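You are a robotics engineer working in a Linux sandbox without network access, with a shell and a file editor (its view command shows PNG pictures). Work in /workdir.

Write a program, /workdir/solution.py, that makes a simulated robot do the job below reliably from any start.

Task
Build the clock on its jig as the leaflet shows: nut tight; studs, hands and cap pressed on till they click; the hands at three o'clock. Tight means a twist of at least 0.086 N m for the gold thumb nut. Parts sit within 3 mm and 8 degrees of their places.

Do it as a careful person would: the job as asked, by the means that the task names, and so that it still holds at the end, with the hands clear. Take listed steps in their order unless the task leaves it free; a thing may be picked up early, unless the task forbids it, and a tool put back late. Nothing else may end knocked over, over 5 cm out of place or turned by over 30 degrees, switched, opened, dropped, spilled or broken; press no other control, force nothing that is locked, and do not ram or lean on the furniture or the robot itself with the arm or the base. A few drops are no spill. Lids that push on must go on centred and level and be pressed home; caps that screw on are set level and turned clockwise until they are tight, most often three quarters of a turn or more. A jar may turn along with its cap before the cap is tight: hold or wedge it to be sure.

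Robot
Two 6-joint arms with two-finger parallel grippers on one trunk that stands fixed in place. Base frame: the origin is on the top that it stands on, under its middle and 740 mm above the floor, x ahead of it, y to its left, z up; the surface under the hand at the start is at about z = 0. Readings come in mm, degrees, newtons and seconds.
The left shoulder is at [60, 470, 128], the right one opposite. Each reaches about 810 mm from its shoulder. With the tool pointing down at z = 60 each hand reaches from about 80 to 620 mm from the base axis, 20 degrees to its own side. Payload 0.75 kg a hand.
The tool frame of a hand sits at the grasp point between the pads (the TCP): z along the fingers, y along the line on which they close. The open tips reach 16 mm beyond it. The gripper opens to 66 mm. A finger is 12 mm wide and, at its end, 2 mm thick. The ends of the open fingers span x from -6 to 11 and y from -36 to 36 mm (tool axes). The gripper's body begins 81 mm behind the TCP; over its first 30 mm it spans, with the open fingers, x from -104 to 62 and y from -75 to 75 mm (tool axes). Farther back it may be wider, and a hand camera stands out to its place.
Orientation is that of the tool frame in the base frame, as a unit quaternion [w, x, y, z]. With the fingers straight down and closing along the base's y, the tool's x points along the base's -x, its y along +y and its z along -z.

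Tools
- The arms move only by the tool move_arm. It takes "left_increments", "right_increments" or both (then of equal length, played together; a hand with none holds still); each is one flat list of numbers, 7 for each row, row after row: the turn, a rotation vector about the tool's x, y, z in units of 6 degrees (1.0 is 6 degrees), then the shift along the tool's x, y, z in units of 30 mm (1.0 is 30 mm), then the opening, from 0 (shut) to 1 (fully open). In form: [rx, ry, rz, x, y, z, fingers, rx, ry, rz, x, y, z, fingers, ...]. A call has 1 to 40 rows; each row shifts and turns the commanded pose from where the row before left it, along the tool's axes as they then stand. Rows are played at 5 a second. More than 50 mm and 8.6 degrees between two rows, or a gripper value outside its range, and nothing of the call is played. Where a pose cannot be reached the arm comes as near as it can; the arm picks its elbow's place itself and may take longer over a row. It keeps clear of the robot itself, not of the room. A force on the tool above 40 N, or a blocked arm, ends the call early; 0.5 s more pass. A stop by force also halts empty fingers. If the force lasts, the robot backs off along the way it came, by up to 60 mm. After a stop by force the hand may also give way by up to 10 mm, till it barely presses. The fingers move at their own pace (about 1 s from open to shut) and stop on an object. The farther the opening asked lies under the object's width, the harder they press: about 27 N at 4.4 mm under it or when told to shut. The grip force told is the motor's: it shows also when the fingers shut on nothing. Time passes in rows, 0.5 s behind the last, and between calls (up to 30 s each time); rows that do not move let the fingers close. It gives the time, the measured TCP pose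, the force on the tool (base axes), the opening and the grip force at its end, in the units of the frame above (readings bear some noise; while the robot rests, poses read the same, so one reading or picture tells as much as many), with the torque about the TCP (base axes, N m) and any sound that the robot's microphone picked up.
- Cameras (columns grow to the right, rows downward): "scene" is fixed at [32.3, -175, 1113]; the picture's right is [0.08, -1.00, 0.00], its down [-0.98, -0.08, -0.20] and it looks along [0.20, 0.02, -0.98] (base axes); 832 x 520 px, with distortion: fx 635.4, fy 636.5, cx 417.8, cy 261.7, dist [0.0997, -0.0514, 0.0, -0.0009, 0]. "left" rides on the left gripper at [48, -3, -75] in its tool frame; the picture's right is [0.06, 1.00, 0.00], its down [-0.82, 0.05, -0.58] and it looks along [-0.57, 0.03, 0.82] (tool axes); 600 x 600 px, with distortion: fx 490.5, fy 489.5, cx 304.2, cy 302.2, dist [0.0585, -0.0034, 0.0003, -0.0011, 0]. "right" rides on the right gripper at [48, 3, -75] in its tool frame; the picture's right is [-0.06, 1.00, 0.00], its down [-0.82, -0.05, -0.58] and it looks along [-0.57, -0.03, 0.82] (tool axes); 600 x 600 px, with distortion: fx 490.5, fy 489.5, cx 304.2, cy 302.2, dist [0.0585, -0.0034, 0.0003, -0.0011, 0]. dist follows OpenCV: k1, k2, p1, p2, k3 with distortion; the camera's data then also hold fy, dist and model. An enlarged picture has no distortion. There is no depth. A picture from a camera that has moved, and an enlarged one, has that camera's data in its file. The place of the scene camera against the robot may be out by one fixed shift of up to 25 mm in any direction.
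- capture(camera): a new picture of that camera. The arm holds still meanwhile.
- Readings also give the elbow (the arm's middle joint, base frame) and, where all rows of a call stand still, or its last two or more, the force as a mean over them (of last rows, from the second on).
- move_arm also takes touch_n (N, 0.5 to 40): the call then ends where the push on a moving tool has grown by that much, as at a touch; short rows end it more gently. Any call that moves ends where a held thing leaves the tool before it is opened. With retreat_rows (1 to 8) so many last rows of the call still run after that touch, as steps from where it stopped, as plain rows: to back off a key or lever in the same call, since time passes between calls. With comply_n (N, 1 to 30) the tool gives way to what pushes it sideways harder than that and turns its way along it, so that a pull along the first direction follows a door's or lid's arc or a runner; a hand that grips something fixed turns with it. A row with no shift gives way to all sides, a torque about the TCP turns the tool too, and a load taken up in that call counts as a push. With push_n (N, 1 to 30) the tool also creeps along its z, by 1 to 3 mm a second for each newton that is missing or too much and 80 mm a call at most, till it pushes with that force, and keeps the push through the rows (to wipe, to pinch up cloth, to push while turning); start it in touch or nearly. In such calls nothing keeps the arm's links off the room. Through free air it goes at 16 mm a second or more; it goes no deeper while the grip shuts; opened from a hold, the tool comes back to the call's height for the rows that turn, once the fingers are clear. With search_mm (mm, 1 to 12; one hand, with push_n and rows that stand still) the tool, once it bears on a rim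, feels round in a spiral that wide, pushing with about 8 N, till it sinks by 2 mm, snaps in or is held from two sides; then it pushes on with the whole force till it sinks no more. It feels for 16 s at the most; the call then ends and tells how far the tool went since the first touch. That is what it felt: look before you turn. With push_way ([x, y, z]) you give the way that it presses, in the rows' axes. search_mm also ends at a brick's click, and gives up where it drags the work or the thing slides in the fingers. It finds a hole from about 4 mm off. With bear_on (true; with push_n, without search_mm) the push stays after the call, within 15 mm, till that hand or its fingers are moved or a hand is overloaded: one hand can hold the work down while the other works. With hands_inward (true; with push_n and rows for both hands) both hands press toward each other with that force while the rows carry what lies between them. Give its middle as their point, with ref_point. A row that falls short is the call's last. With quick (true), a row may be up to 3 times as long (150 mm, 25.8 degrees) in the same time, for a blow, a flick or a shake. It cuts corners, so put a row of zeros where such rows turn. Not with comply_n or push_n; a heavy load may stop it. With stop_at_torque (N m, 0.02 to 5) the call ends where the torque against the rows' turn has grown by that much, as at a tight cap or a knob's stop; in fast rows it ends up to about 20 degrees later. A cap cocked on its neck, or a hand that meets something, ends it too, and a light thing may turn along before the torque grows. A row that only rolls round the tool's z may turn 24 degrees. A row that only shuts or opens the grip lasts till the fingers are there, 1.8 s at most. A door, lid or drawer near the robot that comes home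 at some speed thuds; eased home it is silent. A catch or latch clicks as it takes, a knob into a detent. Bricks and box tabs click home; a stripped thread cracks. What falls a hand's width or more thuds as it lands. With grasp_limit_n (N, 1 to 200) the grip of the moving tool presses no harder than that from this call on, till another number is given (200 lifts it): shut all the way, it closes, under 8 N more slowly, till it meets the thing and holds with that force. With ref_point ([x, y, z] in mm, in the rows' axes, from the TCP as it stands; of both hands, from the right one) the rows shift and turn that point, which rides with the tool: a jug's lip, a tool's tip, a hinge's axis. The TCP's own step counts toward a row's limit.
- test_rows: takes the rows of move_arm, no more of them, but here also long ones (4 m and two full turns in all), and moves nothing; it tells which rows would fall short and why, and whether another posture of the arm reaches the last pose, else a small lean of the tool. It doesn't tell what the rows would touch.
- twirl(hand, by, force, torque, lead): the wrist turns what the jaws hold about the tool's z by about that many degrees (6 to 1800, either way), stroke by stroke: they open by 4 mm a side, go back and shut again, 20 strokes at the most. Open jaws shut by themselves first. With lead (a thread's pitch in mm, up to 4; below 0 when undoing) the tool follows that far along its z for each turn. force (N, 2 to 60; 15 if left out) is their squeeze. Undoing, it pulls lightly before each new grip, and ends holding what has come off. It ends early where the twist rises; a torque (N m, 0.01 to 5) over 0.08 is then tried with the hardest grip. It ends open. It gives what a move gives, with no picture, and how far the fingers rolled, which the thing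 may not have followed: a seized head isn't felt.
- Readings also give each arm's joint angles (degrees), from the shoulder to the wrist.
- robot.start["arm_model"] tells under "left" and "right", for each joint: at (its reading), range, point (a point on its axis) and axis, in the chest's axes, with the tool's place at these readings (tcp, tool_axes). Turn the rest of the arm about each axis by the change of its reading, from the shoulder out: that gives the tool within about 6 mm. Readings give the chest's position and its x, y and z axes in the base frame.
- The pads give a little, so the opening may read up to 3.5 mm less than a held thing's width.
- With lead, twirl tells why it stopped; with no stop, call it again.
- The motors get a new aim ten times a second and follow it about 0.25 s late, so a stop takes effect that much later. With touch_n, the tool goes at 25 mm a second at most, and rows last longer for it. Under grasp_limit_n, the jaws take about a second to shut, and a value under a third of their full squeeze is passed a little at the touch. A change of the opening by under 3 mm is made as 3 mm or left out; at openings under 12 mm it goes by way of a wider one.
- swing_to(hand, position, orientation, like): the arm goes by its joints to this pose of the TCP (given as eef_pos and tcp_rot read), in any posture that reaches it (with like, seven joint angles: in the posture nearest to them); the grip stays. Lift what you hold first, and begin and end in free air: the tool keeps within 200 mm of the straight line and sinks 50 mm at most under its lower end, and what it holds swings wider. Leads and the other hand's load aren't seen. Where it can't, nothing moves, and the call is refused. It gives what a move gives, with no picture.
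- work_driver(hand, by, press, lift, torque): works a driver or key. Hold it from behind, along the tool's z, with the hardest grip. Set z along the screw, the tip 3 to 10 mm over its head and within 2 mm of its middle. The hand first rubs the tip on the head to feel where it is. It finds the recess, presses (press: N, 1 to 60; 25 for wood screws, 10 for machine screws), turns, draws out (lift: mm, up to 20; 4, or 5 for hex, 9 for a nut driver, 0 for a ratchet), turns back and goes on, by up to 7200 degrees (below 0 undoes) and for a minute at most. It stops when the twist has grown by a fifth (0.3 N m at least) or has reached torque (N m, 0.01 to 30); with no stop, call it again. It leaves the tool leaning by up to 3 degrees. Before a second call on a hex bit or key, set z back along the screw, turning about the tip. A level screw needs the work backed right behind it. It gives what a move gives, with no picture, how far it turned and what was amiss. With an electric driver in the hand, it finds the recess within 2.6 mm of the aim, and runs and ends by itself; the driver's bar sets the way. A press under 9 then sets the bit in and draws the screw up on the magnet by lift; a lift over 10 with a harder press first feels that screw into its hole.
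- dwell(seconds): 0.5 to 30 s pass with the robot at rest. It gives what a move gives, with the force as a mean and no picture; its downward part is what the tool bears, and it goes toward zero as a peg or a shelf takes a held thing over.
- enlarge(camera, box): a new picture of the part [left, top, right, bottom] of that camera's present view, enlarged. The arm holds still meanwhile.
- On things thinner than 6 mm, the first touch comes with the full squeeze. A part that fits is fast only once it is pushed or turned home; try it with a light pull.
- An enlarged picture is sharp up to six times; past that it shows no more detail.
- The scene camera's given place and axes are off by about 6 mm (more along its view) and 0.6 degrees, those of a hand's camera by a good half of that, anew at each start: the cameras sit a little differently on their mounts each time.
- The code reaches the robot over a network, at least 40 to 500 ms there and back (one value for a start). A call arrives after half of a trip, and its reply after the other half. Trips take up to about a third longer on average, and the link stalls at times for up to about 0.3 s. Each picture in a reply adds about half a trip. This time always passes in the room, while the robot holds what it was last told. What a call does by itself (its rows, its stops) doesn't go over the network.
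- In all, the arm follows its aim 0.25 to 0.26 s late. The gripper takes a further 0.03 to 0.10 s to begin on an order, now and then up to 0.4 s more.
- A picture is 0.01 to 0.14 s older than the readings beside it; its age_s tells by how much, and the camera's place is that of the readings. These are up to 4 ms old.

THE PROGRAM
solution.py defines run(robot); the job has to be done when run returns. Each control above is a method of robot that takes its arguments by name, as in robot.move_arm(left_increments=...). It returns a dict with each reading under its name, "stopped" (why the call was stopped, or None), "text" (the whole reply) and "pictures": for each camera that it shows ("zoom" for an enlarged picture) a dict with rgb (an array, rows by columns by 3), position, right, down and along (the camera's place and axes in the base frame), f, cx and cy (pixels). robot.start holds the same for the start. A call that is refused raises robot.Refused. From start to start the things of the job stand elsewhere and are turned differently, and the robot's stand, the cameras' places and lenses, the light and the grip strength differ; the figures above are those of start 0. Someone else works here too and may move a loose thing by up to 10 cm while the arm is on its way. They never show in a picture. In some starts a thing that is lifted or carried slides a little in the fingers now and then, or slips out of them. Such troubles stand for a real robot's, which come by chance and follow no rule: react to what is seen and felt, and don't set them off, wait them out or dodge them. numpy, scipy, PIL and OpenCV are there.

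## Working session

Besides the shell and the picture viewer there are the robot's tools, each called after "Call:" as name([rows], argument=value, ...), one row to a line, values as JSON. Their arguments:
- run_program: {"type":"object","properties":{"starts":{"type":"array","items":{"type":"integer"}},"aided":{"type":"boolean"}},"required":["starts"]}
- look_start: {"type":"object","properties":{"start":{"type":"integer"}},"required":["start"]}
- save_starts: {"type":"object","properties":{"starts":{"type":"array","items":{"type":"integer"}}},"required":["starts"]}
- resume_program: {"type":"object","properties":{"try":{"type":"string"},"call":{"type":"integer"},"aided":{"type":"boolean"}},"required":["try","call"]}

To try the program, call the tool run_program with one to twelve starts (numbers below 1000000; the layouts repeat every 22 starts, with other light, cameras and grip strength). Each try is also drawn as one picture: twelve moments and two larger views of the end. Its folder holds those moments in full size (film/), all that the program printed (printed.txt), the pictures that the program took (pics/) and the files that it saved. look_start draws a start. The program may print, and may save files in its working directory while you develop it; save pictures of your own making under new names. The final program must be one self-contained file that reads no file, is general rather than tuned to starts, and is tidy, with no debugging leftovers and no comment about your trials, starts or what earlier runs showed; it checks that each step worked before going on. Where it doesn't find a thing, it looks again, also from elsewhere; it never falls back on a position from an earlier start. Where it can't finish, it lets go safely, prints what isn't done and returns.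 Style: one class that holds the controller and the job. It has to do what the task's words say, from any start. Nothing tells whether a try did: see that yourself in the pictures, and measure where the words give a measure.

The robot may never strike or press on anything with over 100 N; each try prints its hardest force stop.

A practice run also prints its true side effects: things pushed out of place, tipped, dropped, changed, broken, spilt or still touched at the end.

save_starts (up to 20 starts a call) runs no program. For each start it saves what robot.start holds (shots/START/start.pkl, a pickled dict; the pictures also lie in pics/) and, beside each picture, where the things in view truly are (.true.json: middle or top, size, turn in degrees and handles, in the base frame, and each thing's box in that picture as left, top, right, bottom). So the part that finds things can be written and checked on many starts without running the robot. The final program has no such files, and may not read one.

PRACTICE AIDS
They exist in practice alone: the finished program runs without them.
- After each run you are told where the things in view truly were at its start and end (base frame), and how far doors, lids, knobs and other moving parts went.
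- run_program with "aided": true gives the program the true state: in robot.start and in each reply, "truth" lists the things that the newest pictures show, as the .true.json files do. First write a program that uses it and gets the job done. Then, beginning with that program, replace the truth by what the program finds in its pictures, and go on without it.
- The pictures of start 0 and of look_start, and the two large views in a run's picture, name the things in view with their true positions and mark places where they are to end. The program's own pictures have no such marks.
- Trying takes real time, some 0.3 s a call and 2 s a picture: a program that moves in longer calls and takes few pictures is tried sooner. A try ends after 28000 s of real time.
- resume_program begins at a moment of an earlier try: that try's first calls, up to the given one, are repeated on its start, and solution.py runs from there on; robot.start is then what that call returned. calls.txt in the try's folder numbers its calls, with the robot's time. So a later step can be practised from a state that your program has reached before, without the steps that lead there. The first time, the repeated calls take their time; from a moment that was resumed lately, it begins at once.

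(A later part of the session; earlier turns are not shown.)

```bash
cd /workdir && sed -n 500,1040p solution.py
```

```text
        image=np.dstack([image, warmth]), camera=pose(left @ right, picture["position"]),
        focal=np.array([picture["f"], picture.get("fy", picture["f"])]), centre=np.array([picture["cx"], picture["cy"]]),
        lens=np.array(picture.get("dist", np.zeros(5)), float), hidden=np.zeros(image.shape[:2], np.uint8))


def pixels(view, points):
    """Where points, given in the camera's frame, show."""
    depth = np.maximum(points[..., 2], 1)
    x, y = points[..., 0] / depth, points[..., 1] / depth
    k1, k2, p1, p2 = view.lens[:4]
    r2 = np.minimum(x * x + y * y, 1)
    k = 1 + k1 * r2 + k2 * r2 * r2
    return np.stack([x * k + 2 * p1 * x * y + p2 * (r2 + 2 * x * x),
                     y * k + p1 * (r2 + 2 * y * y) + 2 * p2 * x * y], -1) * view.focal + view.centre


def sample(image, at):
    at = at.astype(np.float32)
    return cv2.remap(image, at[..., 0], at[..., 1], cv2.INTER_LINEAR, borderMode=cv2.BORDER_REPLICATE)


def in_sight(view, at):
    inside = (at > 3).all(1) & (at < np.array(view.hidden.shape[::-1]) - 4).all(1)
    return inside & (sample(view.hidden, at[None])[0] == 0)


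def hide(view, T, hulls, margin=5):
    """Leaves the hulls of some sets of points, whose frame is at T in the camera's frame, out of all later fits."""
    for points in hulls:
        hull = cv2.convexHull(np.round(np.clip(pixels(view, apply(T, points)), -5000, 5000)).astype(np.int32))
        cv2.fillPoly(view.hidden, [hull], 255)
        cv2.polylines(view.hidden, [hull], True, 255, 2 * margin)


def from_above(view, low, high, grain):
    """The view as a camera in the same place would have it that looks straight down on the bench
    between the corners low and high, with grain mm to a pixel."""
    eye = view.camera[:3, 3]
    x, y = np.meshgrid(np.arange(high[0], low[0], -grain), np.arange(high[1], low[1], -grain), indexing="ij")
    at = pixels(view, apply(inv(view.camera), np.stack([x, y, 0 * x], -1)))
    outside = ((at < 1) | (at > np.array(view.hidden.shape[::-1]) - 2)).any(2)
    return SimpleNamespace(
        image=sample(view.image, at), camera=pose(rz(-90) @ rx(180), eye), focal=np.full(2, eye[2] / grain),
        centre=np.array([high[1] - eye[1], high[0] - eye[0]]) / grain, lens=np.zeros(5),
        hidden=np.maximum(sample(view.hidden, at), 255 * outside.astype(np.uint8)))


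def drawn(view, T, outline):
    """Pixels and normals of an outline whose frame is at T in the camera's frame."""
    at = pixels(view, apply(T, outline[:, :3]))
    along = pixels(view, apply(T, outline[:, :3] + 0.05 * outline[:, 3:6])) - at
    return at, along[:, ::-1] * (-1, 1) / (norm(along, axis=1)[:, None] + 1e-12)


def pixel_rates(view, locate, x, outline):
    """How the outline's pixels change with each element of x: points by 2 by elements."""
    at = [pixels(view, apply(locate(x + step), outline[:, :3])) for step in np.vstack([0 * x, 1e-3 * np.eye(len(x))])]
    return np.stack(at[1:] - at[0], -1) / 1e-3


def slopes(view, stride):
    """The colour gradients of a view at a coarser grain, evened out in strength."""
    image = cv2.GaussianBlur(view.image, (0, 0), 0.6 * stride)[::stride, ::stride]
    slope = np.concatenate([cv2.Sobel(image, -1, 1, 0), cv2.Sobel(image, -1, 0, 1)], 2) / 8
    slope /= np.sqrt((slope ** 2).sum(2, keepdims=True) / 3 + 16)
    return (slope * (view.hidden[::stride, ::stride, None] == 0)).astype(np.float32)


def match_map(slope, at, normals, colours, reach):
    """How well an outline matches at every shift of up to reach pixels."""
    at = np.round(at).astype(int)
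    use = (at >= -reach).all(1) & (at < np.array(slope.shape[1::-1]) + reach).all(1)
    if not use.any():
        return np.zeros((2 * reach + 1, 2 * reach + 1), np.float32)
    at, weights = at[use], (normals[use, :, None] * colours[use, None]).reshape(-1, 8)
    low, high = at.min(0), at.max(0) + 1
    stamp = np.zeros((high[1] - low[1], high[0] - low[0], 8), np.float32)
    np.add.at(stamp, (at[:, 1] - low[1], at[:, 0] - low[0]), weights)
    area = np.zeros((stamp.shape[0] + 2 * reach, stamp.shape[1] + 2 * reach, 8), np.float32)
    first = np.maximum(low - reach, 0)
    piece = slope[first[1]:high[1] + reach, first[0]:high[0] + reach]
    x, y = first - low + reach
    area[y:y + piece.shape[0], x:x + piece.shape[1]] = piece
    return sum(cv2.matchTemplate(area[..., k:k + 4].copy(), stamp[..., k:k + 4].copy(), cv2.TM_CCORR) for k in (0, 4))


def rough_steps(view, shape, locate, prior, most=3):
    """The likeliest steps within the prior, by a search over shifts and the main other changes of the outline."""
    zero = np.zeros(len(prior))
    outline = shape(inv(locate(zero))[:3, 3])
    seen = in_sight(view, drawn(view, locate(zero), outline)[0])
    if seen.sum() < 8 or not outline[:, 6:].any():
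        return [], 8
    root = np.linalg.cholesky(prior)
    rates = pixel_rates(view, locate, zero, outline[seen]) @ root
    common = rates.mean(0)
    reach = 3 * np.linalg.svd(common)[1][0]
    if reach < 5:
        return [], 5
    to_step = np.linalg.pinv(common, 1e-3)
    rest = (rates @ (np.eye(len(prior)) - to_step @ common)).reshape(-1, len(prior)) / np.sqrt(seen.sum())
    _, sizes, modes = np.linalg.svd(rest, full_matrices=False)
    stride = 3 if reach > 40 else 2
    slope, reach = slopes(view, stride), int(min(reach, 150) / stride) + 1
    counts = [min(int(size / stride * 1.5 + 0.3), limit) for size, limit in zip(sizes, (4, 2, 1))]
    found = []
    for amounts in itertools.product(*(np.arange(-n, n + 1) * 2.5 / (n + 0.5) for n in counts)):
        step = np.array(amounts) @ modes[:3]
        scores = match_map(slope, *(a / b for a, b in zip(drawn(view, locate(root @ step), outline), (stride, 1))),
                           outline[:, 6:], reach)
        _, score, _, where = cv2.minMaxLoc(scores)
        found.append((score, root @ (step + to_step @ (np.array(where) - reach) * stride)))
    found.sort(key=lambda entry: -entry[0])
    return [step for _, step in found[:most]], 2 * stride + 1


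def edge_offsets(view, at, normals, colours, reach):
    """How far along its normal the nearest fitting edge lies from each point, and whether there is one."""
    pitch = max(0.5, reach / 12)
    way = np.arange(-reach - 2 * pitch, reach + 2.1 * pitch, pitch)
    across = at[:, None] + normals[:, None] * way[:, None]
    profile = sum(sample(view.image, across + side * normals[:, None, ::-1] * (1, -1)) for side in (-1.5, 0, 1.5)) / 3
    slope = (profile[:, 2:] - profile[:, :-2]) / (2 * pitch)
    strength = np.where(colours.any(1)[:, None], (slope * colours[:, None]).sum(2), np.sqrt((slope[..., :3] ** 2).mean(2)))
    before, here, after, way = strength[:, :-2], strength[:, 1:-1], strength[:, 2:], way[2:-2]
    peaks = (here >= before) & (here > after) & (here > 1.8)
    best = np.argmax(peaks * np.sqrt(np.abs(here)) * np.exp(-0.5 * (way / reach) ** 2), 1)
    pick = np.arange(len(at)), best
    fine = 0.5 * (before - after)[pick] / np.minimum((before - 2 * here + after)[pick], -1e-6)
    return way[best] + pitch * np.clip(fine, -1, 1), peaks[pick]


def refine(view, shape, locate, prior, step, reach):
    """Draws the outline onto the nearest edges.  The share of its points that end on one is the fit's match."""
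    stiffness = inv(prior)
    for reach in (reach, reach, 0.7 * reach, 3, 2.5, 2.5):
        outline = shape(inv(locate(step))[:3, 3])
        at, normals = drawn(view, locate(step), outline)
        seen = in_sight(view, at)
        offsets, found = edge_offsets(view, at, normals, outline[:, 6:], reach)
        rates = np.einsum("pi,pik->pk", normals, pixel_rates(view, locate, step, outline))
        change = np.zeros(len(step))
        for width in (reach, reach / 2, reach / 2.5):
            weights = (found & seen) / (1 + ((offsets - rates @ change) / width) ** 2) ** 2
            information = rates.T @ (rates * weights[:, None]) + stiffness
            change = np.linalg.solve(information, rates.T @ (weights * offsets) - stiffness @ step)
        step = step + change
    on_edge = found & seen & (abs(offsets - rates @ change) < 1.2)
    return SimpleNamespace(step=step, covariance=inv(information), match=on_edge.sum() / max(seen.sum(), 16),
                           surprise=np.sqrt(step @ stiffness @ step), at=at[seen], on_edge=on_edge[seen])


def align(view, shape, locate, prior):
    """Fits a shape to a view.  locate(step) is its pose in the camera's frame, prior the step's covariance."""
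    steps, reach = rough_steps(view, shape, locate, prior)
    return max((refine(view, shape, locate, prior, step, reach) for step in [np.zeros(len(prior))] + steps),
               key=lambda fit: fit.on_edge.sum() - fit.surprise ** 2 / 2)


def fit_pose(view, shape, guess, prior):
    """Fits a shape near a guessed pose, in the frame in which the view's camera is given."""
    to_camera = inv(view.camera)
    fit = align(view, shape, lambda step: to_camera @ nudge(guess, step), prior)
    fit.pose = nudge(guess, fit.step)
    return fit


def scan(view, shape, height, low, high, yaws, grain, doubt=0, most=4, lying=np.eye(4)):
    """Fits of the likeliest places of a shape anywhere between the corners low and high, the best first."""
    above = from_above(view, np.subtract(low, 60 * grain), np.add(high, 60 * grain), grain)
    slope, to_camera = slopes(above, 1), inv(above.camera)
    middle, half = np.r_[np.add(low, high) / 2, height], np.subtract(high, low) / 2
    pitch = grain * (1 - height / above.camera[2, 3])
    reach = int(max(half) / pitch)
    way = (reach - np.arange(2 * reach + 1)) * pitch
    maps = []
    for yaw in yaws:
        T = to_camera @ pose(rz(yaw), middle) @ lying
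        outline = shape(inv(T)[:3, 3])
        maps.append(match_map(slope, *drawn(above, T, outline), outline[:, 6:], reach))
    scores, turns = np.max(maps, 0) * np.outer(abs(way) <= half[0], abs(way) <= half[1]), np.argmax(maps, 0)
    fits = []
    for _ in range(most):
        _, score, _, (column, row) = cv2.minMaxLoc(scores)
        cv2.circle(scores, (column, row), 10, 0, -1)
        guess = pose(rz(yaws[turns[row, column]]), middle + (way[row], way[column], 0)) @ lying
        fits.append(fit_pose(view, shape, guess, spread(grain, grain, doubt, 0, 0, 4 * (len(yaws) > 1))))
        fits[-1].score = score / len(outline)
    return sorted(fits, key=lambda fit: -fit.match * fit.score)


# -------------------------------------------------------------------------------------- the job

class Unfinished(Exception):
    """A step of the job could not be done."""


class Mishap(Exception):
    """Something went wrong that another attempt may put right."""


class ClockBuilder:
    """The controller and the job."""

    def __init__(self, robot):
        self.robot, self.reply = robot, robot.start
        self.right, self.left = self.new_arm("right", 1), self.new_arm("left", -1)
        doubts = {"right": ARM_DOUBT, "left": ARM_DOUBT, "scene": np.array([15, 15, 18, 0.6, 0.6, 0.6]),
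                  **{name: np.zeros(6) for name in THINGS}}
        ends = np.cumsum([len(doubt) for doubt in doubts.values()])
        self.slots = {name: np.arange(end - len(doubt), end) for (name, doubt), end in zip(doubts.items(), ends)}
        self.errors = np.zeros(ends[-1])
        self.covariance = spread(*np.concatenate(list(doubts.values())))
        self.anchors = {}
        self.scene = self.scene_view(robot.start["pictures"]["scene"])
        self.parts = [SimpleNamespace(name=name, on="mat", pose=pose(rz(yaw), place), doubt=1, placed=False, tried=[], turned=0)
                      for name, place, yaw in POCKETS]
        self.stand = None       # the middle of the dial's stand
        self.leaflet = None     # its pose, from the middle of the jig
        self.busy = None        # the big thing that is being handled, which is no obstacle
        self.built = []
        self.sounds = []

    def new_arm(self, name, side):
        arm = SimpleNamespace(name=name, side=side, opening=OPEN, lag=np.zeros((2, 6)), adrift=False, load=None)
        arm.command = self.reading(arm)
        arm.lens = inv(arm.command) @ new_view(self.reply["pictures"][name]).camera
        arm.lens_doubt = spread(3, 3, 3.5, 0.45, 0.45, 0.45)
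        return arm

    # ---------------------------------------------------------------------------------- readings

    def call(self, control, **arguments):
        reply = getattr(self.robot, control)(**arguments)
        self.reply = {**self.reply, **reply}
        self.sounds += re.findall("snap|click|pop|crack", str(reply.get("heard")))
        return reply

    def reading(self, arm):
        w, x, y, z = self.reply[arm.name + "_tcp_rot"]
        return pose(Rotation.from_quat((x, y, z, w)).as_matrix(), self.reply[arm.name + "_eef_pos"])

    def angles(self, arm):
        """The joint angles, made finer by the tool's reading."""
        q = np.delete(self.reply[arm.name + "_joint angles"], 2)
        J = jacobian(q, arm.side)
        return q + np.linalg.solve(J.T @ J + np.eye(6), J.T @ gap(self.reading(arm), links(q, arm.side)[-1]))

    def width(self, arm):
        return self.reply[arm.name + "_gripper_width"]

    def tool(self, arm):
        """Where the tool truly is."""
        return nudge(self.reading(arm), arm_error(self.angles(arm), arm.side, self.errors[self.slots[arm.name]]))

    def as_read(self, arm, T):
        """About where the tool is read when it truly is at T."""
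        return nudge(T, -arm_error(posture(T, arm.side), arm.side, self.errors[self.slots[arm.name]]))

    def angles_for(self, arm, T, near=np.zeros(6)):
        """What the joints read when the tool truly is at T."""
        q = posture(T, arm.side, near)
        for _ in range(3):
            q = posture(nudge(T, -arm_error(q, arm.side, self.errors[self.slots[arm.name]])), arm.side, q)
        return np.clip(q, JOINT_RANGE[:, 0] + 2, JOINT_RANGE[:, 1] - 2)

    # ------------------------------------------------------------------------------------ moving

    def play(self, arm, path, opening=None, learn=0.5, **options):
        """Leads the joints along a path.  The commands run ahead by what the joints trail them, and what is
        left over at the end is learnt for each way of each joint."""
        arm.opening = arm.opening if opening is None else opening
        start = last = self.angles(arm)
        rows = []
        for q in path:
            way = np.clip((q - last) / 0.05, -1, 1)
            shares = np.array([1 + way, 1 - way]) / 2
            aim, last = links(q + trail(q, arm.side, way) + (shares * arm.lag).sum(0), arm.side)[-1], q
            step = gap(aim, arm.command)
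            count = int(max(norm(step[:3]) / 49, norm(step[3:]) / 8.5)) + 1
            for _ in range(count):
                axes = arm.command[:3, :3].T
                rows.append(np.r_[axes @ step[3:] / count / 6, axes @ step[:3] / count / 30, arm.opening / OPEN])
                arm.command = nudge(arm.command, step / count)
        stopped = False
        while rows and not stopped:
            self.call("move_arm", **{arm.name + "_increments": np.ravel(rows[:40]).tolist()}, **options)
            stopped, rows = bool(self.reply["stopped"]) or "out of reach" in self.reply["text"], rows[40:]
        q = self.angles(arm)
        arm.lag *= np.exp(-abs(q - start)[:3].max() / 60)
        if stopped:
            self.halted(arm)
        else:
            arm.lag += learn * shares * np.clip(last - q, -0.5, 0.5)
        self.loosen(arm, q - start)
        self.check_grip(arm)
        return not stopped

    def halted(self, arm):
        """After a stop the arm is held where it is, by a command that is only roughly known."""
        q = self.angles(arm)
        down = np.sign(trail(q, arm.side, 0))
        arm.command, arm.adrift = links(q + down * np.maximum(down * trail(q, arm.side, -down), 0), arm.side)[-1], True

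    def check_grip(self, arm):
        if arm.load and self.width(arm) < 0.5 * arm.load.width:
            arm.load = None
            raise Mishap("it slipped out of the fingers")

    def loosen(self, arm, turned):
        """What is known of the joints' play fades as they turn."""
        slots = self.slots[arm.name][-6:]
        kept = np.exp(-(abs(turned) + 0.2 * abs(turned).max()) / 30)
        self.errors[slots] *= kept
        self.covariance[slots] *= kept[:, None]
        self.covariance[:, slots] *= kept
        self.covariance[slots, slots] += (1 - kept ** 2) * PLAY ** 2

    def straight(self, arm, start, goal, near, pace):
        step = gap(goal, start)
        count = int(max(norm(step[:3]) / pace, norm(step[3:]) / min(pace / 2, 7.5))) + 1
        path = [near]
        for k in range(count):
            path.append(self.angles_for(arm, nudge(start, step * (k + 1) / count), path[-1]))
        return path[1:]

    def move(self, arm, goal, pace=15, **options):
        """Moves in a straight line, by pace mm a row."""
        return self.play(arm, self.straight(arm, self.tool(arm), goal, self.angles(arm), pace), **options)

    def settle(self, arm, goal, within=0.5, tries=6):
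        """Corrects the tool's place by the first three joints till it is within a distance of the goal."""
        for _ in range(tries):
            off, q = tips_of(goal) - tips_of(self.tool(arm)), self.angles(arm)
            if norm(gap(goal, self.tool(arm))[3:]) > 1.2 or norm(off) > 8:
                self.move(arm, goal, 8)
            elif norm(off * (1, 1, 0.6)) > within:
                self.play(arm, [q + np.r_[np.linalg.solve(jacobian(q, arm.side)[:3, :3], off), 0, 0, 0]])
            else:
                break

    def swing(self, arm, goal):
        """Goes to a pose given outright, after which the commanded pose is known."""
        x, y, z, w = Rotation.from_matrix(goal[:3, :3]).as_quat()
        like = np.insert(posture(goal, arm.side, self.angles(arm)), 2, 0)
        try:
            self.call("swing_to", hand=arm.name, position=goal[:3, 3].tolist(), orientation=[w, x, y, z], like=like.tolist())
        except self.robot.Refused:
            return
        arm.command, arm.adrift = goal, False
        if self.reply["stopped"]:
            self.halted(arm)

    def fingers(self, arm, opening, **options):
        arm.opening = opening
        self.call("move_arm", **{arm.name + "_increments": [0] * 6 + [opening / OPEN]}, **options)
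        return self.width(arm)

    def travel(self, arm, goal, height=105, opening=None, pace=40):
        """Goes up till the fingers are above a height, across by the joints, and down."""
        width = max(self.width(arm), opening or 0)
        for _ in range(3):
            start, q = self.tool(arm), self.angles(arm)
            routes = []
            for extra, bow in ((0, 0), (30, 0), (70, 0), (30, 10), (130, 0), (70, 22)):
                up, over = (self.aloft(arm, T, height + extra - lowest(T, width)) for T in (start, goal))
                first, last = self.angles_for(arm, up, q), self.angles_for(arm, over, posture(goal, arm.side))
                across = self.sweep(arm, first, last, bow, height + extra, width, pace)
                ends = min(self.room(arm, first), self.room(arm, last), 15)
                routes.append((min(self.room(arm, at) for at in across) - ends, up, across, over))
                if routes[-1][0] > -3:
                    break
            _, up, across, over = max(routes, key=lambda route: route[0])
            rise = self.straight(arm, start, up, q, 0.7 * pace) if up[2, 3] > start[2, 3] + 1 else []
            if arm.adrift:
                self.play(arm, rise or [q], learn=0)
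                self.swing(arm, arm.command)
                rise = []
            if self.play(arm, rise + across + self.straight(arm, over, goal, across[-1], 0.5 * pace), opening, 0):
                arm.adrift = norm(gap(self.tool(arm), goal)[:3]) > 4.5
                return
            height = lowest(self.tool(arm), width) + 30
        raise Unfinished("the %s arm was stopped on its way" % arm.name)

    def aloft(self, arm, T, rise):
        """The tool raised, and also farther out where it would come too near the arm's foot."""
        def lifted(slant, rise):
            return shift(*rz(heading(T[:3, 3] - shoulder(arm.side))) @ (slant, 0, 1) * max(rise, 0)) @ T

        return lifted(max((0, 0.3, 0.6), key=lambda slant: min(
            self.ease(arm, lifted(slant, rise)), 3 * from_foot(self.as_read(arm, lifted(slant, 20)), arm.side), 15)), rise)

    def sweep(self, arm, first, last, bow, level, width, pace):
        """Rows from one posture to another along which the fingers stay above a level, and the shoulder
        draws the arm up by the angle bow."""
        fine = np.linspace(first, last, 21)
        tools = [links(q, arm.side)[-1] for q in fine]
        steps = np.array([gap(A, B) for A, B in zip(tools[1:], tools)])
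        rows = np.r_[0, np.cumsum(np.max([norm(steps[:, :3], axis=1) / pace, norm(steps[:, 3:], axis=1) / 7.7,
                                          np.full(20, abs(last - first).max() / 20 / 10)], 0))]
        level = min(level, lowest(tools[0], width), lowest(tools[-1], width))
        path = []
        for share in np.interp(np.linspace(0, rows[-1], int(rows[-1]) + 2)[1:], rows, np.linspace(0, 1, 21)):
            q = first + share * (last - first) - (0, bow * np.sin(np.pi * share), 0, 0, 0, 0)
            q[1] += max(level - lowest(links(q, arm.side)[-1], width), 0) / min(jacobian(q, arm.side)[2, 1], -2)
            path.append(q)
        return path

    def from_backdrop(self, points):
        """Distances from the walls, from the leaflet and from the one that belongs to the next kit on the bench."""
        points = points - self.where("jig")[:3, 3]
        distances = [points[:, 1] + 402, 380 - points[:, 0]]
        for leaflet in (self.leaflet, shift(185, 705)):
            x, y, z = apply(inv(leaflet), points).T
            distances.append(np.max([0.5 * z - 0.87 * x, abs(y) - 210, z - 265], 0) - 14)
        return np.min(distances, 0)

    def room(self, arm, q):
        """The least distance of the arm from the things around it and from the ends of its joints."""
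        true = q + self.errors[self.slots[arm.name][:6]]
        at, radii = arm_balls(true, arm.side)
        jig, dial, movement = (self.where(name)[:3, 3] for name in ("jig", "dial", "movement"))
        other = self.left if arm is self.right else self.right
        distances = [at[:, 2] + 3, self.from_backdrop(at), from_block(at, shift(jig[0], jig[1] + 600), 165, 255, 18),
                     from_post(at, np.zeros(2), 22, 2000), from_post(at, np.zeros(2), 50, 70),
                     from_post(at, jig, 88, 54), from_post(at, jig, 4, 86), from_block(at, self.where("jig"), 95, 95, 8),
                     from_block(at, self.where("mat"), 145, 100, 28), from_post(at, self.stand, 36, STAND_Z + 2),
                     from_post(at, shoulder(other.side), 105, 450)]
        if self.busy != "dial":
            distances.append(from_post(at, dial, DIAL_R, dial[2] + DIAL_H))
        if self.busy != "movement":
            distances += [from_post(at, movement, 45, movement[2] + CASE_H), from_post(at, movement, 4, movement[2] + SHAFT_TOP)]
        return min((np.min(distances, 0) - radii).min(), self.from_backdrop(apply(links(true, arm.side)[-1], FINGERS[:, :3])).min(),
                   from_itself(q, arm.side), 2 * np.minimum(q - JOINT_RANGE[:, 0], JOINT_RANGE[:, 1] - q).min())

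    def ease(self, arm, *tools):
        """How well the arm can take these tool poses; below 0 it can't."""
        postures = [posture(self.as_read(arm, T), arm.side) for T in tools]
        return min(min(self.room(arm, q), 2 * (abs(q[4]) - 8), q[2] - 32, 25) for q in postures)

    # ------------------------------------------------------------------------------------ seeing

    def where(self, name, errors=None):
        return nudge(self.anchors[name], (self.errors if errors is None else errors)[self.slots[name]])

    def believe(self, name, T, *doubts):
        """Forgets where a thing was, and takes it to be near T."""
        slots = self.slots[name]
        self.anchors[name], self.errors[slots] = T, 0
        self.covariance[slots], self.covariance[:, slots] = 0, 0
        self.doubt(name, *doubts)

    def doubt(self, name, *doubts):
        self.covariance[np.ix_(self.slots[name], self.slots[name])] += spread(*doubts)

    def mounted(self, picture, source, mount):
        view = new_view(picture)
        given = view.camera
        view.source, view.mount = source, lambda errors: mount(given, errors[self.slots[source]])
        view.camera = view.mount(self.errors)
        return view

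    def scene_view(self, picture):
        return self.mounted(picture, "scene", nudge)

    def overlook(self, point=None, radius=0):
        """A picture of the scene camera: all of it, or enlarged around a point."""
        if point is None:
            return self.scene_view(self.call("capture", camera="scene")["pictures"]["scene"])
        seen = apply(inv(self.scene.mount(self.errors)), point)
        size = np.array(self.scene.hidden.shape[::-1])
        half = size * np.clip(radius * self.scene.focal[0] / seen[2] / size[1], 1 / 12, 1 / 2)
        middle = np.clip(pixels(self.scene, seen), half, size - half)
        box = [int(round(edge)) for edge in np.r_[middle - half, middle + half]]
        return self.scene_view(self.call("enlarge", camera="scene", box=box)["pictures"]["zoom"])

    def look(self, arm):
        """A picture of the hand's camera, with the fingers left out."""
        reading, q, lens = self.reading(arm), self.angles(arm), arm.lens
        view = self.mounted(self.call("capture", camera=arm.name)["pictures"][arm.name], arm.name,
                            lambda _, errors: nudge(reading, arm_error(q, arm.side, errors)) @ lens)
        fingers = [finger_corners(self.width(arm), side) for side in (1, -1)]
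        if arm.load and arm.load.hulls:
            hide(view, inv(lens), fingers, 1)
            self.check_load(arm, view)
        hide(view, inv(lens), fingers)
        return view

    def check_load(self, arm, view):
        """Finds how the held thing lies in the fingers, and leaves it out of the view."""
        def fitted(roll, shifts, tilts, rolls):
            prior = spread(shifts, 0.25, shifts, 0.3, 0, 0.3) + np.outer(tilt, tilt) * tilts ** 2 + np.outer(spin, spin) * rolls ** 2
            fit = fit_pose(view, load.shape, load.pose @ pose(rz(roll)), prior)
            fit.match -= fit.surprise ** 2 / 2 / max(len(fit.at), 16)
            return fit

        load, view.camera = arm.load, arm.lens
        tilt = np.r_[np.radians(np.cross((0, 1, 0), load.pose[:3, 3] - (0, 0, TIP - 3))), 0, 1, 0]
        spin = np.r_[0, 0, 0, load.pose[:3, 2]] * load.turns
        best = still = fitted(0, 0.35, 0.7, 1.5)
        for roll in (0, 16, -16, 32, -32, 48, -48) if load.turns else (0,):
            if best.match > (0.72 if roll else 0.85):
                break
            slid = fitted(roll, 3, 6 if load.turns else 1.5, 5)
            if slid.match > max(still.match + 0.15, best.match, 0.55):
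                best = slid
        if best.match > 0.45:
            load.pose = best.pose
        hide(view, inv(arm.lens) @ load.pose, load.hulls)
        view.camera = view.mount(self.errors)

    def observe(self, view, name, least=0.45):
        """Fits a thing to a view and learns from the fit where it is and how the camera's carrier errs."""
        def seen(errors):
            return inv(view.mount(errors)) @ self.where(name, errors)

        def fitted(covariance):
            prior = (rates @ covariance @ rates.T + spread(0.12, 0.12, 0.12, 0.15, 0.15, 0.1)
                     + 0.003 ** 2 * np.outer(*[np.r_[guess[:3, 3], 0, 0, 0]] * 2))
            return align(view, self.shape_of(name), lambda step: nudge(guess, step), prior), prior

        guess, rates = seen(self.errors), np.zeros((6, len(self.errors)))
        for slot in np.r_[self.slots[view.source], self.slots[name]]:
            rates[:, slot] = gap(seen(self.errors + 0.01 * (np.arange(len(self.errors)) == slot)), guess) / 0.01
        fit, prior = fitted(self.covariance)
        if view.source != "scene" and (fit.match < 0.6 or fit.surprise > 5):    # the arm may err more than was thought
            wider = self.covariance.copy()
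            wider[np.ix_(*[self.slots[view.source]] * 2)] += spread(*0.3 * ARM_DOUBT)
            second = fitted(wider)
            if second[0].on_edge.sum() > 30 and second[0].match > (0.7 if fit.surprise > 5 else max(0.65, fit.match + 0.2)):
                (fit, prior), self.covariance = second, wider
        if fit.match < least or fit.surprise > 7:
            return False
        gain = self.covariance @ rates.T @ inv(prior)
        change = gain @ fit.step
        self.errors += gain @ (gap(nudge(guess, fit.step), seen(self.errors + change)) + rates @ change)
        self.covariance -= gain @ (prior - fit.covariance) @ gain.T
        self.covariance = (self.covariance + self.covariance.T) / 2
        view.camera = view.mount(self.errors)
        return True
```

```bash
cd /workdir && sed -n 1040,1420p solution.py
```

```text
    def calibrate(self, arm):
        """Finds where the hand's camera sits from how the fingers show in it."""
        for opening in (OPEN, 14, 36):
            width = self.fingers(arm, opening)
            view = new_view(self.call("capture", camera=arm.name)["pictures"][arm.name])
            fit = align(view, lambda eye: finger_outline(width), lambda step: inv(nudge(arm.lens, step)), arm.lens_doubt)
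            if fit.match > 0.5:
                arm.lens, arm.lens_doubt = nudge(arm.lens, fit.step), fit.covariance + spread(0.1, 0.1, 0.3, 0, 0, 0)


    # ------------------------------------------------------------------------------------ survey

    def shape_of(self, name):
        """What there is to be seen of one of the big things by now."""
        parts = [part for part in self.parts if part.on == name]
        if name == "mat":
            return joined([mat_shape] + [placed(part.pose, part_shape(part.name, True, 12)) for part in parts])
        if name == "dial":
            return covered(dial_shape, [(apply(part.pose, (0, 0, z)), KINDS[part.name].radius + 1.5)
                                        for part in parts for z in (0.1, KINDS[part.name].height)])
        if name == "movement":
            return nested_movement_shape if self.where(name)[2, 3] > NEST_Z / 2 else movement_shape
        return jig_shape

    def closer(self, name):
        """Fits a thing to an enlarged picture of the scene camera, and gives that picture if it fits."""
        view = self.overlook(self.where(name)[:3, 3], THINGS[name].radius)
        if not self.observe(view, name, THINGS[name].match):
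            return None
        if name == "movement":
            self.find_hanger(view)
        return view

    def search(self, name):
        """Seeks a thing all over the bench."""
        view, thing, fits = self.overlook(), THINGS[name], []
        for height in thing.heights:
            self.believe(name, shift(z=height), *np.zeros(6))
            fits += [(fit, height) for fit in scan(view, self.shape_of(name), height, (80, -580), (680, 280), thing.yaws, 2, 10)
                     if fit.match > 0.4 and (name != "movement" or (height > 0) == (norm((fit.pose - self.nest())[:2, 3]) < 50))]
        for fit, height in sorted(fits, key=lambda entry: -entry[0].match * entry[0].score):
            known = self.errors.copy(), self.covariance.copy()
            self.believe(name, pose(fit.pose[:3, :3], (*fit.pose[:2, 3], height)), 30, 30, 0, 0, 0, 4)
            if self.observe(view, name, 0.4):
                self.doubt(name, *((1, 1, 3, height / 10, height / 10, 1) if name == "movement" else (1, 1, 0, 0, 0, 1)))
                close = self.closer(name)
                if close:
                    return close
            self.errors, self.covariance = known
        return None

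    def find(self, name):
        """Finds one of the big things, if need be with the arms moved aside, and gives a close picture of it."""
        view = self.search(name)
        for place in ASIDES:
            if not view:
                for arm in (self.right, self.left):
                    self.swing(arm, self.aside(arm, place))
                view = self.search(name)
        if not view:
            raise Unfinished("the %s was not found" % name)
        return view

    def find_hanger(self, view):
        """The movement's case is square, so its hanger tells which way round it lies."""
        def contrast(turned):
            T = inv(view.camera) @ self.where("movement") @ pose(rz(turned))
            on, *beside = (sample(view.image[..., :3], pixels(view, apply(T, [[(x, y, 1) for x in range(40, 49) for y in ys]])))[0].mean(0)
                           for ys in ((-7, 7), (14, 16), (-14, -16)))
            return min(abs(np.log(on / off)).mean() + 3 * np.log(on / off) @ (-1, 0, 1) for off in beside)

        self.anchors["movement"] = self.anchors["movement"] @ pose(rz(max((0, 90, 180, 270), key=contrast)))

    def sort_studs(self, view):
        """The four yellowest studs are the gold ones."""
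        studs = [part for part in self.parts if KINDS[part.name].peg]
        tops = np.array([apply(inv(view.camera) @ self.place_of(stud), (0, 0, 10)) for stud in studs])
        red, _, blue, _ = sample(cv2.blur(view.image, (9, 9)), pixels(view, tops)[None])[0].T
        for rank, index in enumerate(np.argsort(blue / (red + 1))):
            studs[index].name = "gold stud" if rank < 4 else "pearl stud"

    def find_leaflet(self):
        jig = shift(*self.where("jig")[:3, 3])
        fit = fit_pose(self.overlook(), leaflet_shape, jig @ shift(185), spread(20, 40, 3, 0.5, 1.5, 4))
        self.leaflet = nudge(shift(185), fit.step * (1, 1, 0, 0, 0, 1) * (fit.match > 0.55))

    def survey(self):
        """Finds the things, then looks at them with each hand from several sides, which shows the arms' errors."""
        for name in ("dial", "jig", "movement"):
            self.find(name)
        self.sort_studs(self.find("mat"))
        self.find_leaflet()
        self.stand = self.where("dial")[:3, 3]
        for arm in (self.right, self.left):
            self.swing(arm, self.aside(arm, ASIDES[1]))
            self.calibrate(arm)
        for arm, views in ((self.left, (("dial", -60, 0), ("dial", -130, -35), ("jig", -70, -20), ("dial", 0, -35))),
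                           (self.right, (("dial", 60, 0), ("dial", 0, -35), ("jig", -40, -35), ("jig", 45, 0)))):
            for name, yaw, lean in views:
                self.travel(arm, backed(tool_at((*self.where(name)[:2, 3], 40), yaw, lean), THINGS[name].radius - 10), opening=OPEN)
                self.observe(self.look(arm), name)
            self.park(arm)

    def take_stock(self):
        """Checks that the big things are where they were, and finds those that are not."""
        for arm in (self.left, self.right):
            self.park(arm)
        carried = {"dial": ("jig", "movement"), "movement": ("movement",)}
        followers = [name for done in self.built for name in carried.get(done, ())]
        for name in THINGS:
            if name not in followers:
                self.doubt(name, 1, 1, 0, 0, 0, 0.5)
                if not self.closer(name):
                    self.find(name)
        if "jig" in followers:
            self.believe("jig", raised(self.where("dial"), -DIAL_Z), 1, 1, 0, 0, 0, 1)
        if "movement" in followers:
            self.believe("movement", self.nest(), 0.6, 0.6, 0, 0, 0, 1)

    @staticmethod
    def aside(arm, place):
        return tool_at(np.multiply(place, (1, -arm.side, 1)), 20 * arm.side)

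    def park(self, arm):
        self.travel(arm, self.aside(arm, ASIDES[0] if arm is self.right else ASIDES[1]))

    # ---------------------------------------------------------------------------------- handling

    def shut_on(self, arm, width):
        """Shuts the fingers on a thing of that width."""
        held = self.fingers(arm, 0)
        if not width - 4.5 < held < width + 1.5:
            self.fingers(arm, min(max(held, width) + 14, OPEN))
            raise Mishap("the fingers missed it")

    def grasp(self, arm, place, width, shape, hulls, turns):
        """Takes hold of a thing which lies at a place."""
        self.shut_on(arm, width)
        held = inv(self.tool(arm)) @ place
        arm.load = SimpleNamespace(pose=held, depth=held[2, 3], origin=place, width=self.width(arm),
                                   shape=shape, hulls=hulls, turns=turns)

    def release(self, arm, opening):
        """Takes the strain out of the arm, then opens the fingers."""
        arm.load = None
        self.play(arm, [self.angles(arm)], learn=0)
        self.fingers(arm, opening)

    def carried(self, arm):
        return self.tool(arm) @ arm.load.pose

    def bring(self, arm, place, pace, **options):
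        """Moves the held thing to a place."""
        return self.move(arm, place @ inv(arm.load.pose), pace, **options)

    def put_back(self, arm):
        """Sets what the hand still holds down where it was taken."""
        if arm.load:
            self.travel(arm, raised(arm.load.origin, 25) @ inv(arm.load.pose))
            for height in (16, 12, 8, 0):
                self.bring(arm, raised(arm.load.origin, height), 3, learn=0.5 * (height > 0))
            self.release(arm, min(self.width(arm) + 16, OPEN))
            self.move(arm, self.tool(arm) @ shift(z=-40), 7)

    def clicked(self):
        return self.sounds[-1:] in (["snap"], ["click"])

    def see_work(self, arm, base):
        view = self.look(arm)
        for name in ("jig", "movement") if base == "movement" else (base,):
            self.observe(view, name)
        return view

    def feel(self, arm, place, radius):
        """Rubs the held thing round a place, out in a spiral and back, under a light push."""
        middle = self.angles_for(arm, place @ inv(arm.load.pose), self.angles(arm))
        J = jacobian(middle, arm.side)
        spiral = [rz(45 * k) @ (radius * np.sin(np.pi * k / 28), 0, 0) for k in range(29)]
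        self.play(arm, [middle + np.r_[np.linalg.solve(J[:3, :3], off), 0, 0, 0] - 6 * GIVE * J[2] for off in spiral], learn=0)

    def lower(self, arm, base, aim, entry, until, step, forces=()):
        """Lowers the held thing into its hole or along its shaft, which it meets at the height entry above its
        home, down to the height until.  Where it catches, it is lifted and aimed anew, and then it feels its way in."""
        def height():
            return self.carried(arm)[2, 3] - aim(0)[2, 3]

        def is_below(level):
            return self.clicked() or height() < level and norm((self.carried(arm) - aim(0))[:2, 3]) < step + 0.5

        def sinks():
            before = height()
            efforts = [lambda: self.bring(arm, aside @ aim(before - step), 3, learn=0),
                       lambda: self.bring(arm, aside @ aim(before - step - 2), 3, learn=0),
                       lambda: self.feel(arm, aside @ aim(height()), min(1 + tries / 2, 2.5))]
            firm = arm.load.turns or arm.load.pose[2, 3] < arm.load.depth + 2     # else rubbing would tip it over
            for effort in efforts if tries and firm else efforts[:2]:
                effort()
                if is_below(max(before - 1.2, until)):
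                    return True
                if height() < before - 1.2:
                    break
            return False

        catch = entry
        for tries in range(9):
            aside = shift(*rz(137 * tries) @ (0.7 * np.sqrt(max(tries - 2, 0)), 0, 0))
            self.bring(arm, aside @ aim(catch + 7), 3)
            self.see_work(arm, base)
            for _ in range(3):
                for above in (4, 1.5):
                    self.bring(arm, aside @ aim(catch + above), 3, learn=0.5 * (catch > entry - 2 or above > 2))
                if norm((self.carried(arm) - aside @ aim(0))[:2, 3]) < step / 3.5:
                    break
                self.bring(arm, aside @ aim(catch + 7), 3)
            while not is_below(until) and sinks():
                pass
            if is_below(until + 0.6):
                self.press(arm, forces)
                return
            if entry + 1 < height() < entry + 6:    # it hangs lower in the fingers than the camera can tell
                sight = arm.load.pose[:3, 3] - arm.lens[:3, 3]
                arm.load.pose[:3, 3] -= sight * (height() - entry) / (self.tool(arm)[2, :3] @ sight)
            catch = height() if is_below(np.inf) else entry
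        self.bring(arm, aim(entry + 12), 3)
        raise Mishap("it doesn't go on")

    def press(self, arm, forces):
        """Presses down from where the hand rests, harder each time, till there is a click."""
        rest = self.angles(arm)
        for force in forces:
            if self.clicked() or self.reply[arm.name + "_contact_force"][2] > 32:
                break
            self.play(arm, [rest - force * GIVE * jacobian(rest, arm.side)[2]], learn=0)

    # ---------------------------------------------------------------------------------- movement

    def movement_grip(self, yaw, lean):
        level = rz(-yaw_of(self.where("movement")))
        return self.where("movement") @ pose(level) @ tool_at((0, 0, 28), yaw, lean) @ shift(z=3)

    def nest(self, height=0):
        return raised(self.where("jig"), NEST_Z + height)

    def seat_movement(self):
        def merit(option):
            arm, yaw, lean = option
            take = self.movement_grip(yaw, lean)
            return self.ease(arm, take, self.nest() @ inv(self.where("movement")) @ take) + lean / 10

        self.busy = "movement"
        arm, yaw, lean = max(itertools.product((self.right, self.left), range(-180, 180, 10), (0, -20, -35, -45, -55)), key=merit)
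        self.travel(arm, backed(self.movement_grip(yaw, lean), 80), opening=OPEN)
        self.doubt("movement", 2, 2, 2, 0, 0, 2)
        for distance, pace, opening in ((25, 15, OPEN), (6, 6, 30), (0, 3, 30)):
            if not self.observe(self.look(arm), "movement"):
                raise Mishap("it is not where it was")
            self.move(arm, backed(self.movement_grip(yaw, lean), distance), pace, opening=opening)
        self.grasp(arm, self.where("movement"), 8, held_movement_shape, MOVEMENT_HULLS, True)
        try:
            self.move(arm, raised(self.tool(arm), 20))
            self.look(arm)
            self.travel(arm, self.nest(30) @ inv(arm.load.pose), 110)
            self.see_work(arm, "jig")
            if self.ease(arm, self.nest() @ inv(arm.load.pose)) < -3:
                raise Mishap("it has slid too far in the fingers")
            self.lower(arm, "jig", self.nest, NEST_WALL, 2, 3)
            self.release(arm, 30)
        finally:
            self.put_back(arm)
        self.move(arm, backed(self.tool(arm), 70), opening=OPEN)
        self.believe("movement", self.nest(), 2, 2, 2, 2, 2, 4)
        self.see_work(arm, "movement")
        self.park(arm)
        seen = self.closer("jig") and self.closer("movement")
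        off = gap(self.where("movement"), self.nest())
        if not seen or norm(off[:2]) > 2.5 or off[2] > 4 or norm(off[3:]) > 4:
            raise Mishap("it doesn't lie in its nest")
        self.believe("movement", self.nest(), 0.6, 0.6, 0, 0, 0, 1)

    # -------------------------------------------------------------------------------------- dial

    @staticmethod
    def tipped(side, angle, pivot):
        """The dial with its rim raised at one side, about a line that lies beyond its middle."""
        return pose(rz(side)) @ shift(-pivot) @ pose(ry(-angle)) @ shift(pivot) @ pose(rz(-side))

    @staticmethod
    def rim_grip(side, roll):
        return tool_at(rz(side) @ (DIAL_R - 24, 0, DIAL_H / 2), side + 180, -90, roll)

    def plan_dial(self):
        def merit(option):
            arm, side, roll = option
            take = raised(self.where("dial") @ self.tipped(side, 16, 25) @ self.rim_grip(side, roll), -4)
            put = raised(self.where("jig"), 62) @ self.tipped(side, 8, 0) @ self.rim_grip(side, roll)
            tools = take, take @ shift(z=-45), put, put @ shift(z=-45)
            return (self.ease(arm, *(raised(T, 14) for T in tools), raised(take, 50), raised(tools[3], 45))
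                    + 4 * (15 <= side % 60 <= 45))

        best = max(itertools.product((self.right, self.left), range(0, 360, 5), (90, -90)), key=merit)
        return best

    def take_dial(self, arm, side, roll):
        """Takes the dial by its rim; the shutting fingers tip it up on its stand."""
        def grip(out, up):
            dial = self.where("dial") @ shift(*rz(side) @ (out, 0, up)) @ self.tipped(side, 16, 25)
            return dial @ self.rim_grip(side, roll)

        self.travel(arm, grip(40, 45), opening=OPEN)
        for out, up in ((35, 12), (28, -4)):
            if not self.observe(self.look(arm), "dial"):
                raise Mishap("it is not where it was")
            self.move(arm, grip(out, up), 7)
        self.move(arm, grip(0, -4), 6)
        self.move(arm, grip(0, 0), 1, opening=0, learn=0)
        self.grasp(arm, self.tool(arm) @ inv(self.rim_grip(side, roll)), DIAL_H, dial_shape, [], True)
        self.move(arm, raised(self.tool(arm), 55), 8)
        self.see_dial(arm)
        self.bring(arm, pose(self.carried(arm)[:3, :3], (*self.carried(arm)[:2, 3], 112)) @ self.tipped(side, -10, 0), 10)

    def see_dial(self, arm):
        """Finds how the held dial lies in the fingers."""
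        self.believe("dial", self.carried(arm), 3, 3, 3, 3, 3, 3)
        if not self.closer("dial"):
            self.doubt("dial", 15, 15, 0, 0, 0, 8)
            self.closer("dial")
        arm.load.pose = inv(self.tool(arm)) @ self.where("dial")

    def thread_dial(self, arm, side):
        """Lowers the dial over the shaft as far as the hand can go, with its notch above the pin."""
        def over(height, angle):
            middle = self.where("movement")[:2, 3] + (rz(137 * tries) @ (1.5 * np.sqrt(max(tries - 1, 0)), 0, 0))[:2]
            return pose(self.where("jig")[:3, :3], (*middle, height)) @ self.tipped(side, angle, 0)

        def sinks_to(height, angle):
            self.bring(arm, over(height, angle), 3, learn=0.5 * (height > 80))
            self.see_dial(arm)
            return self.carried(arm)[2, 3] < height + 6

        for tries in range(8):
            self.bring(arm, over(108, 5), 6 if tries else 20)
            self.see_dial(arm)
            if all(sinks_to(*stage) for stage in ((97, 5), (91, 5), (82, 5), (74, 5), (67, 6), (63, 6.3), (60, 6.7))):
                break
        for _ in range(2):
            if (abs(gap(self.carried(arm), over(59, 6.7)))[[2, 5]] > (3, 0.4)).any():
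                sinks_to(59.5, 6.7)

    def dial_is_home(self):
        if not self.closer("dial"):
            raise Mishap("it is not on the jig")
        off = gap(self.where("dial"), raised(self.where("jig"), DIAL_Z))
        if norm(off[:2]) > 8:
            raise Mishap("it is not on the shaft")
        return tilt_of(self.where("dial")) < 1.5 and abs(off[5]) < 2

    def turn_dial(self, arm, beyond):
        """Turns the notch onto the pin, with a corner of the shut fingers set into a stud's hole."""
        def corner(option, height, angle=0):
            hour, yaw, lean = option
            return tool_at(apply(self.where("dial") @ pose(rz(angle)), hole_place(hour) + (0, 0, height)), yaw, lean) @ shift(x=-5)

        best = max(itertools.product((3, 6, 9), range(-180, 180, 30), [-40]),
                   key=lambda option: self.ease(arm, corner(option, 0)) - abs(wrap(option[1] + 30 * option[0] - 180)) / 40)
        self.travel(arm, corner(best, 25), opening=0)
        for height in (10, 3, -4.5):
            self.see_work(arm, "dial")
            self.move(arm, corner(best, height), 3, learn=0.5 * (height > 0))
        angle = wrap(yaw_of(self.where("jig")) - yaw_of(self.where("dial")))
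        self.move(arm, corner(best, -6, angle + np.sign(angle) * beyond), 0.7, learn=0)
        self.release(arm, 0)
        self.move(arm, raised(self.tool(arm), 20), 5, learn=0)

    def lay_dial(self):
        self.busy = "dial"
        if norm(self.where("dial")[:2, 3] - self.nest()[:2, 3]) > 8:
            arm, side, roll = self.plan_dial()
            if arm is self.left:
                self.travel(self.right, tool_at((330, -430, 170), 10))
            self.take_dial(arm, side, roll)
```

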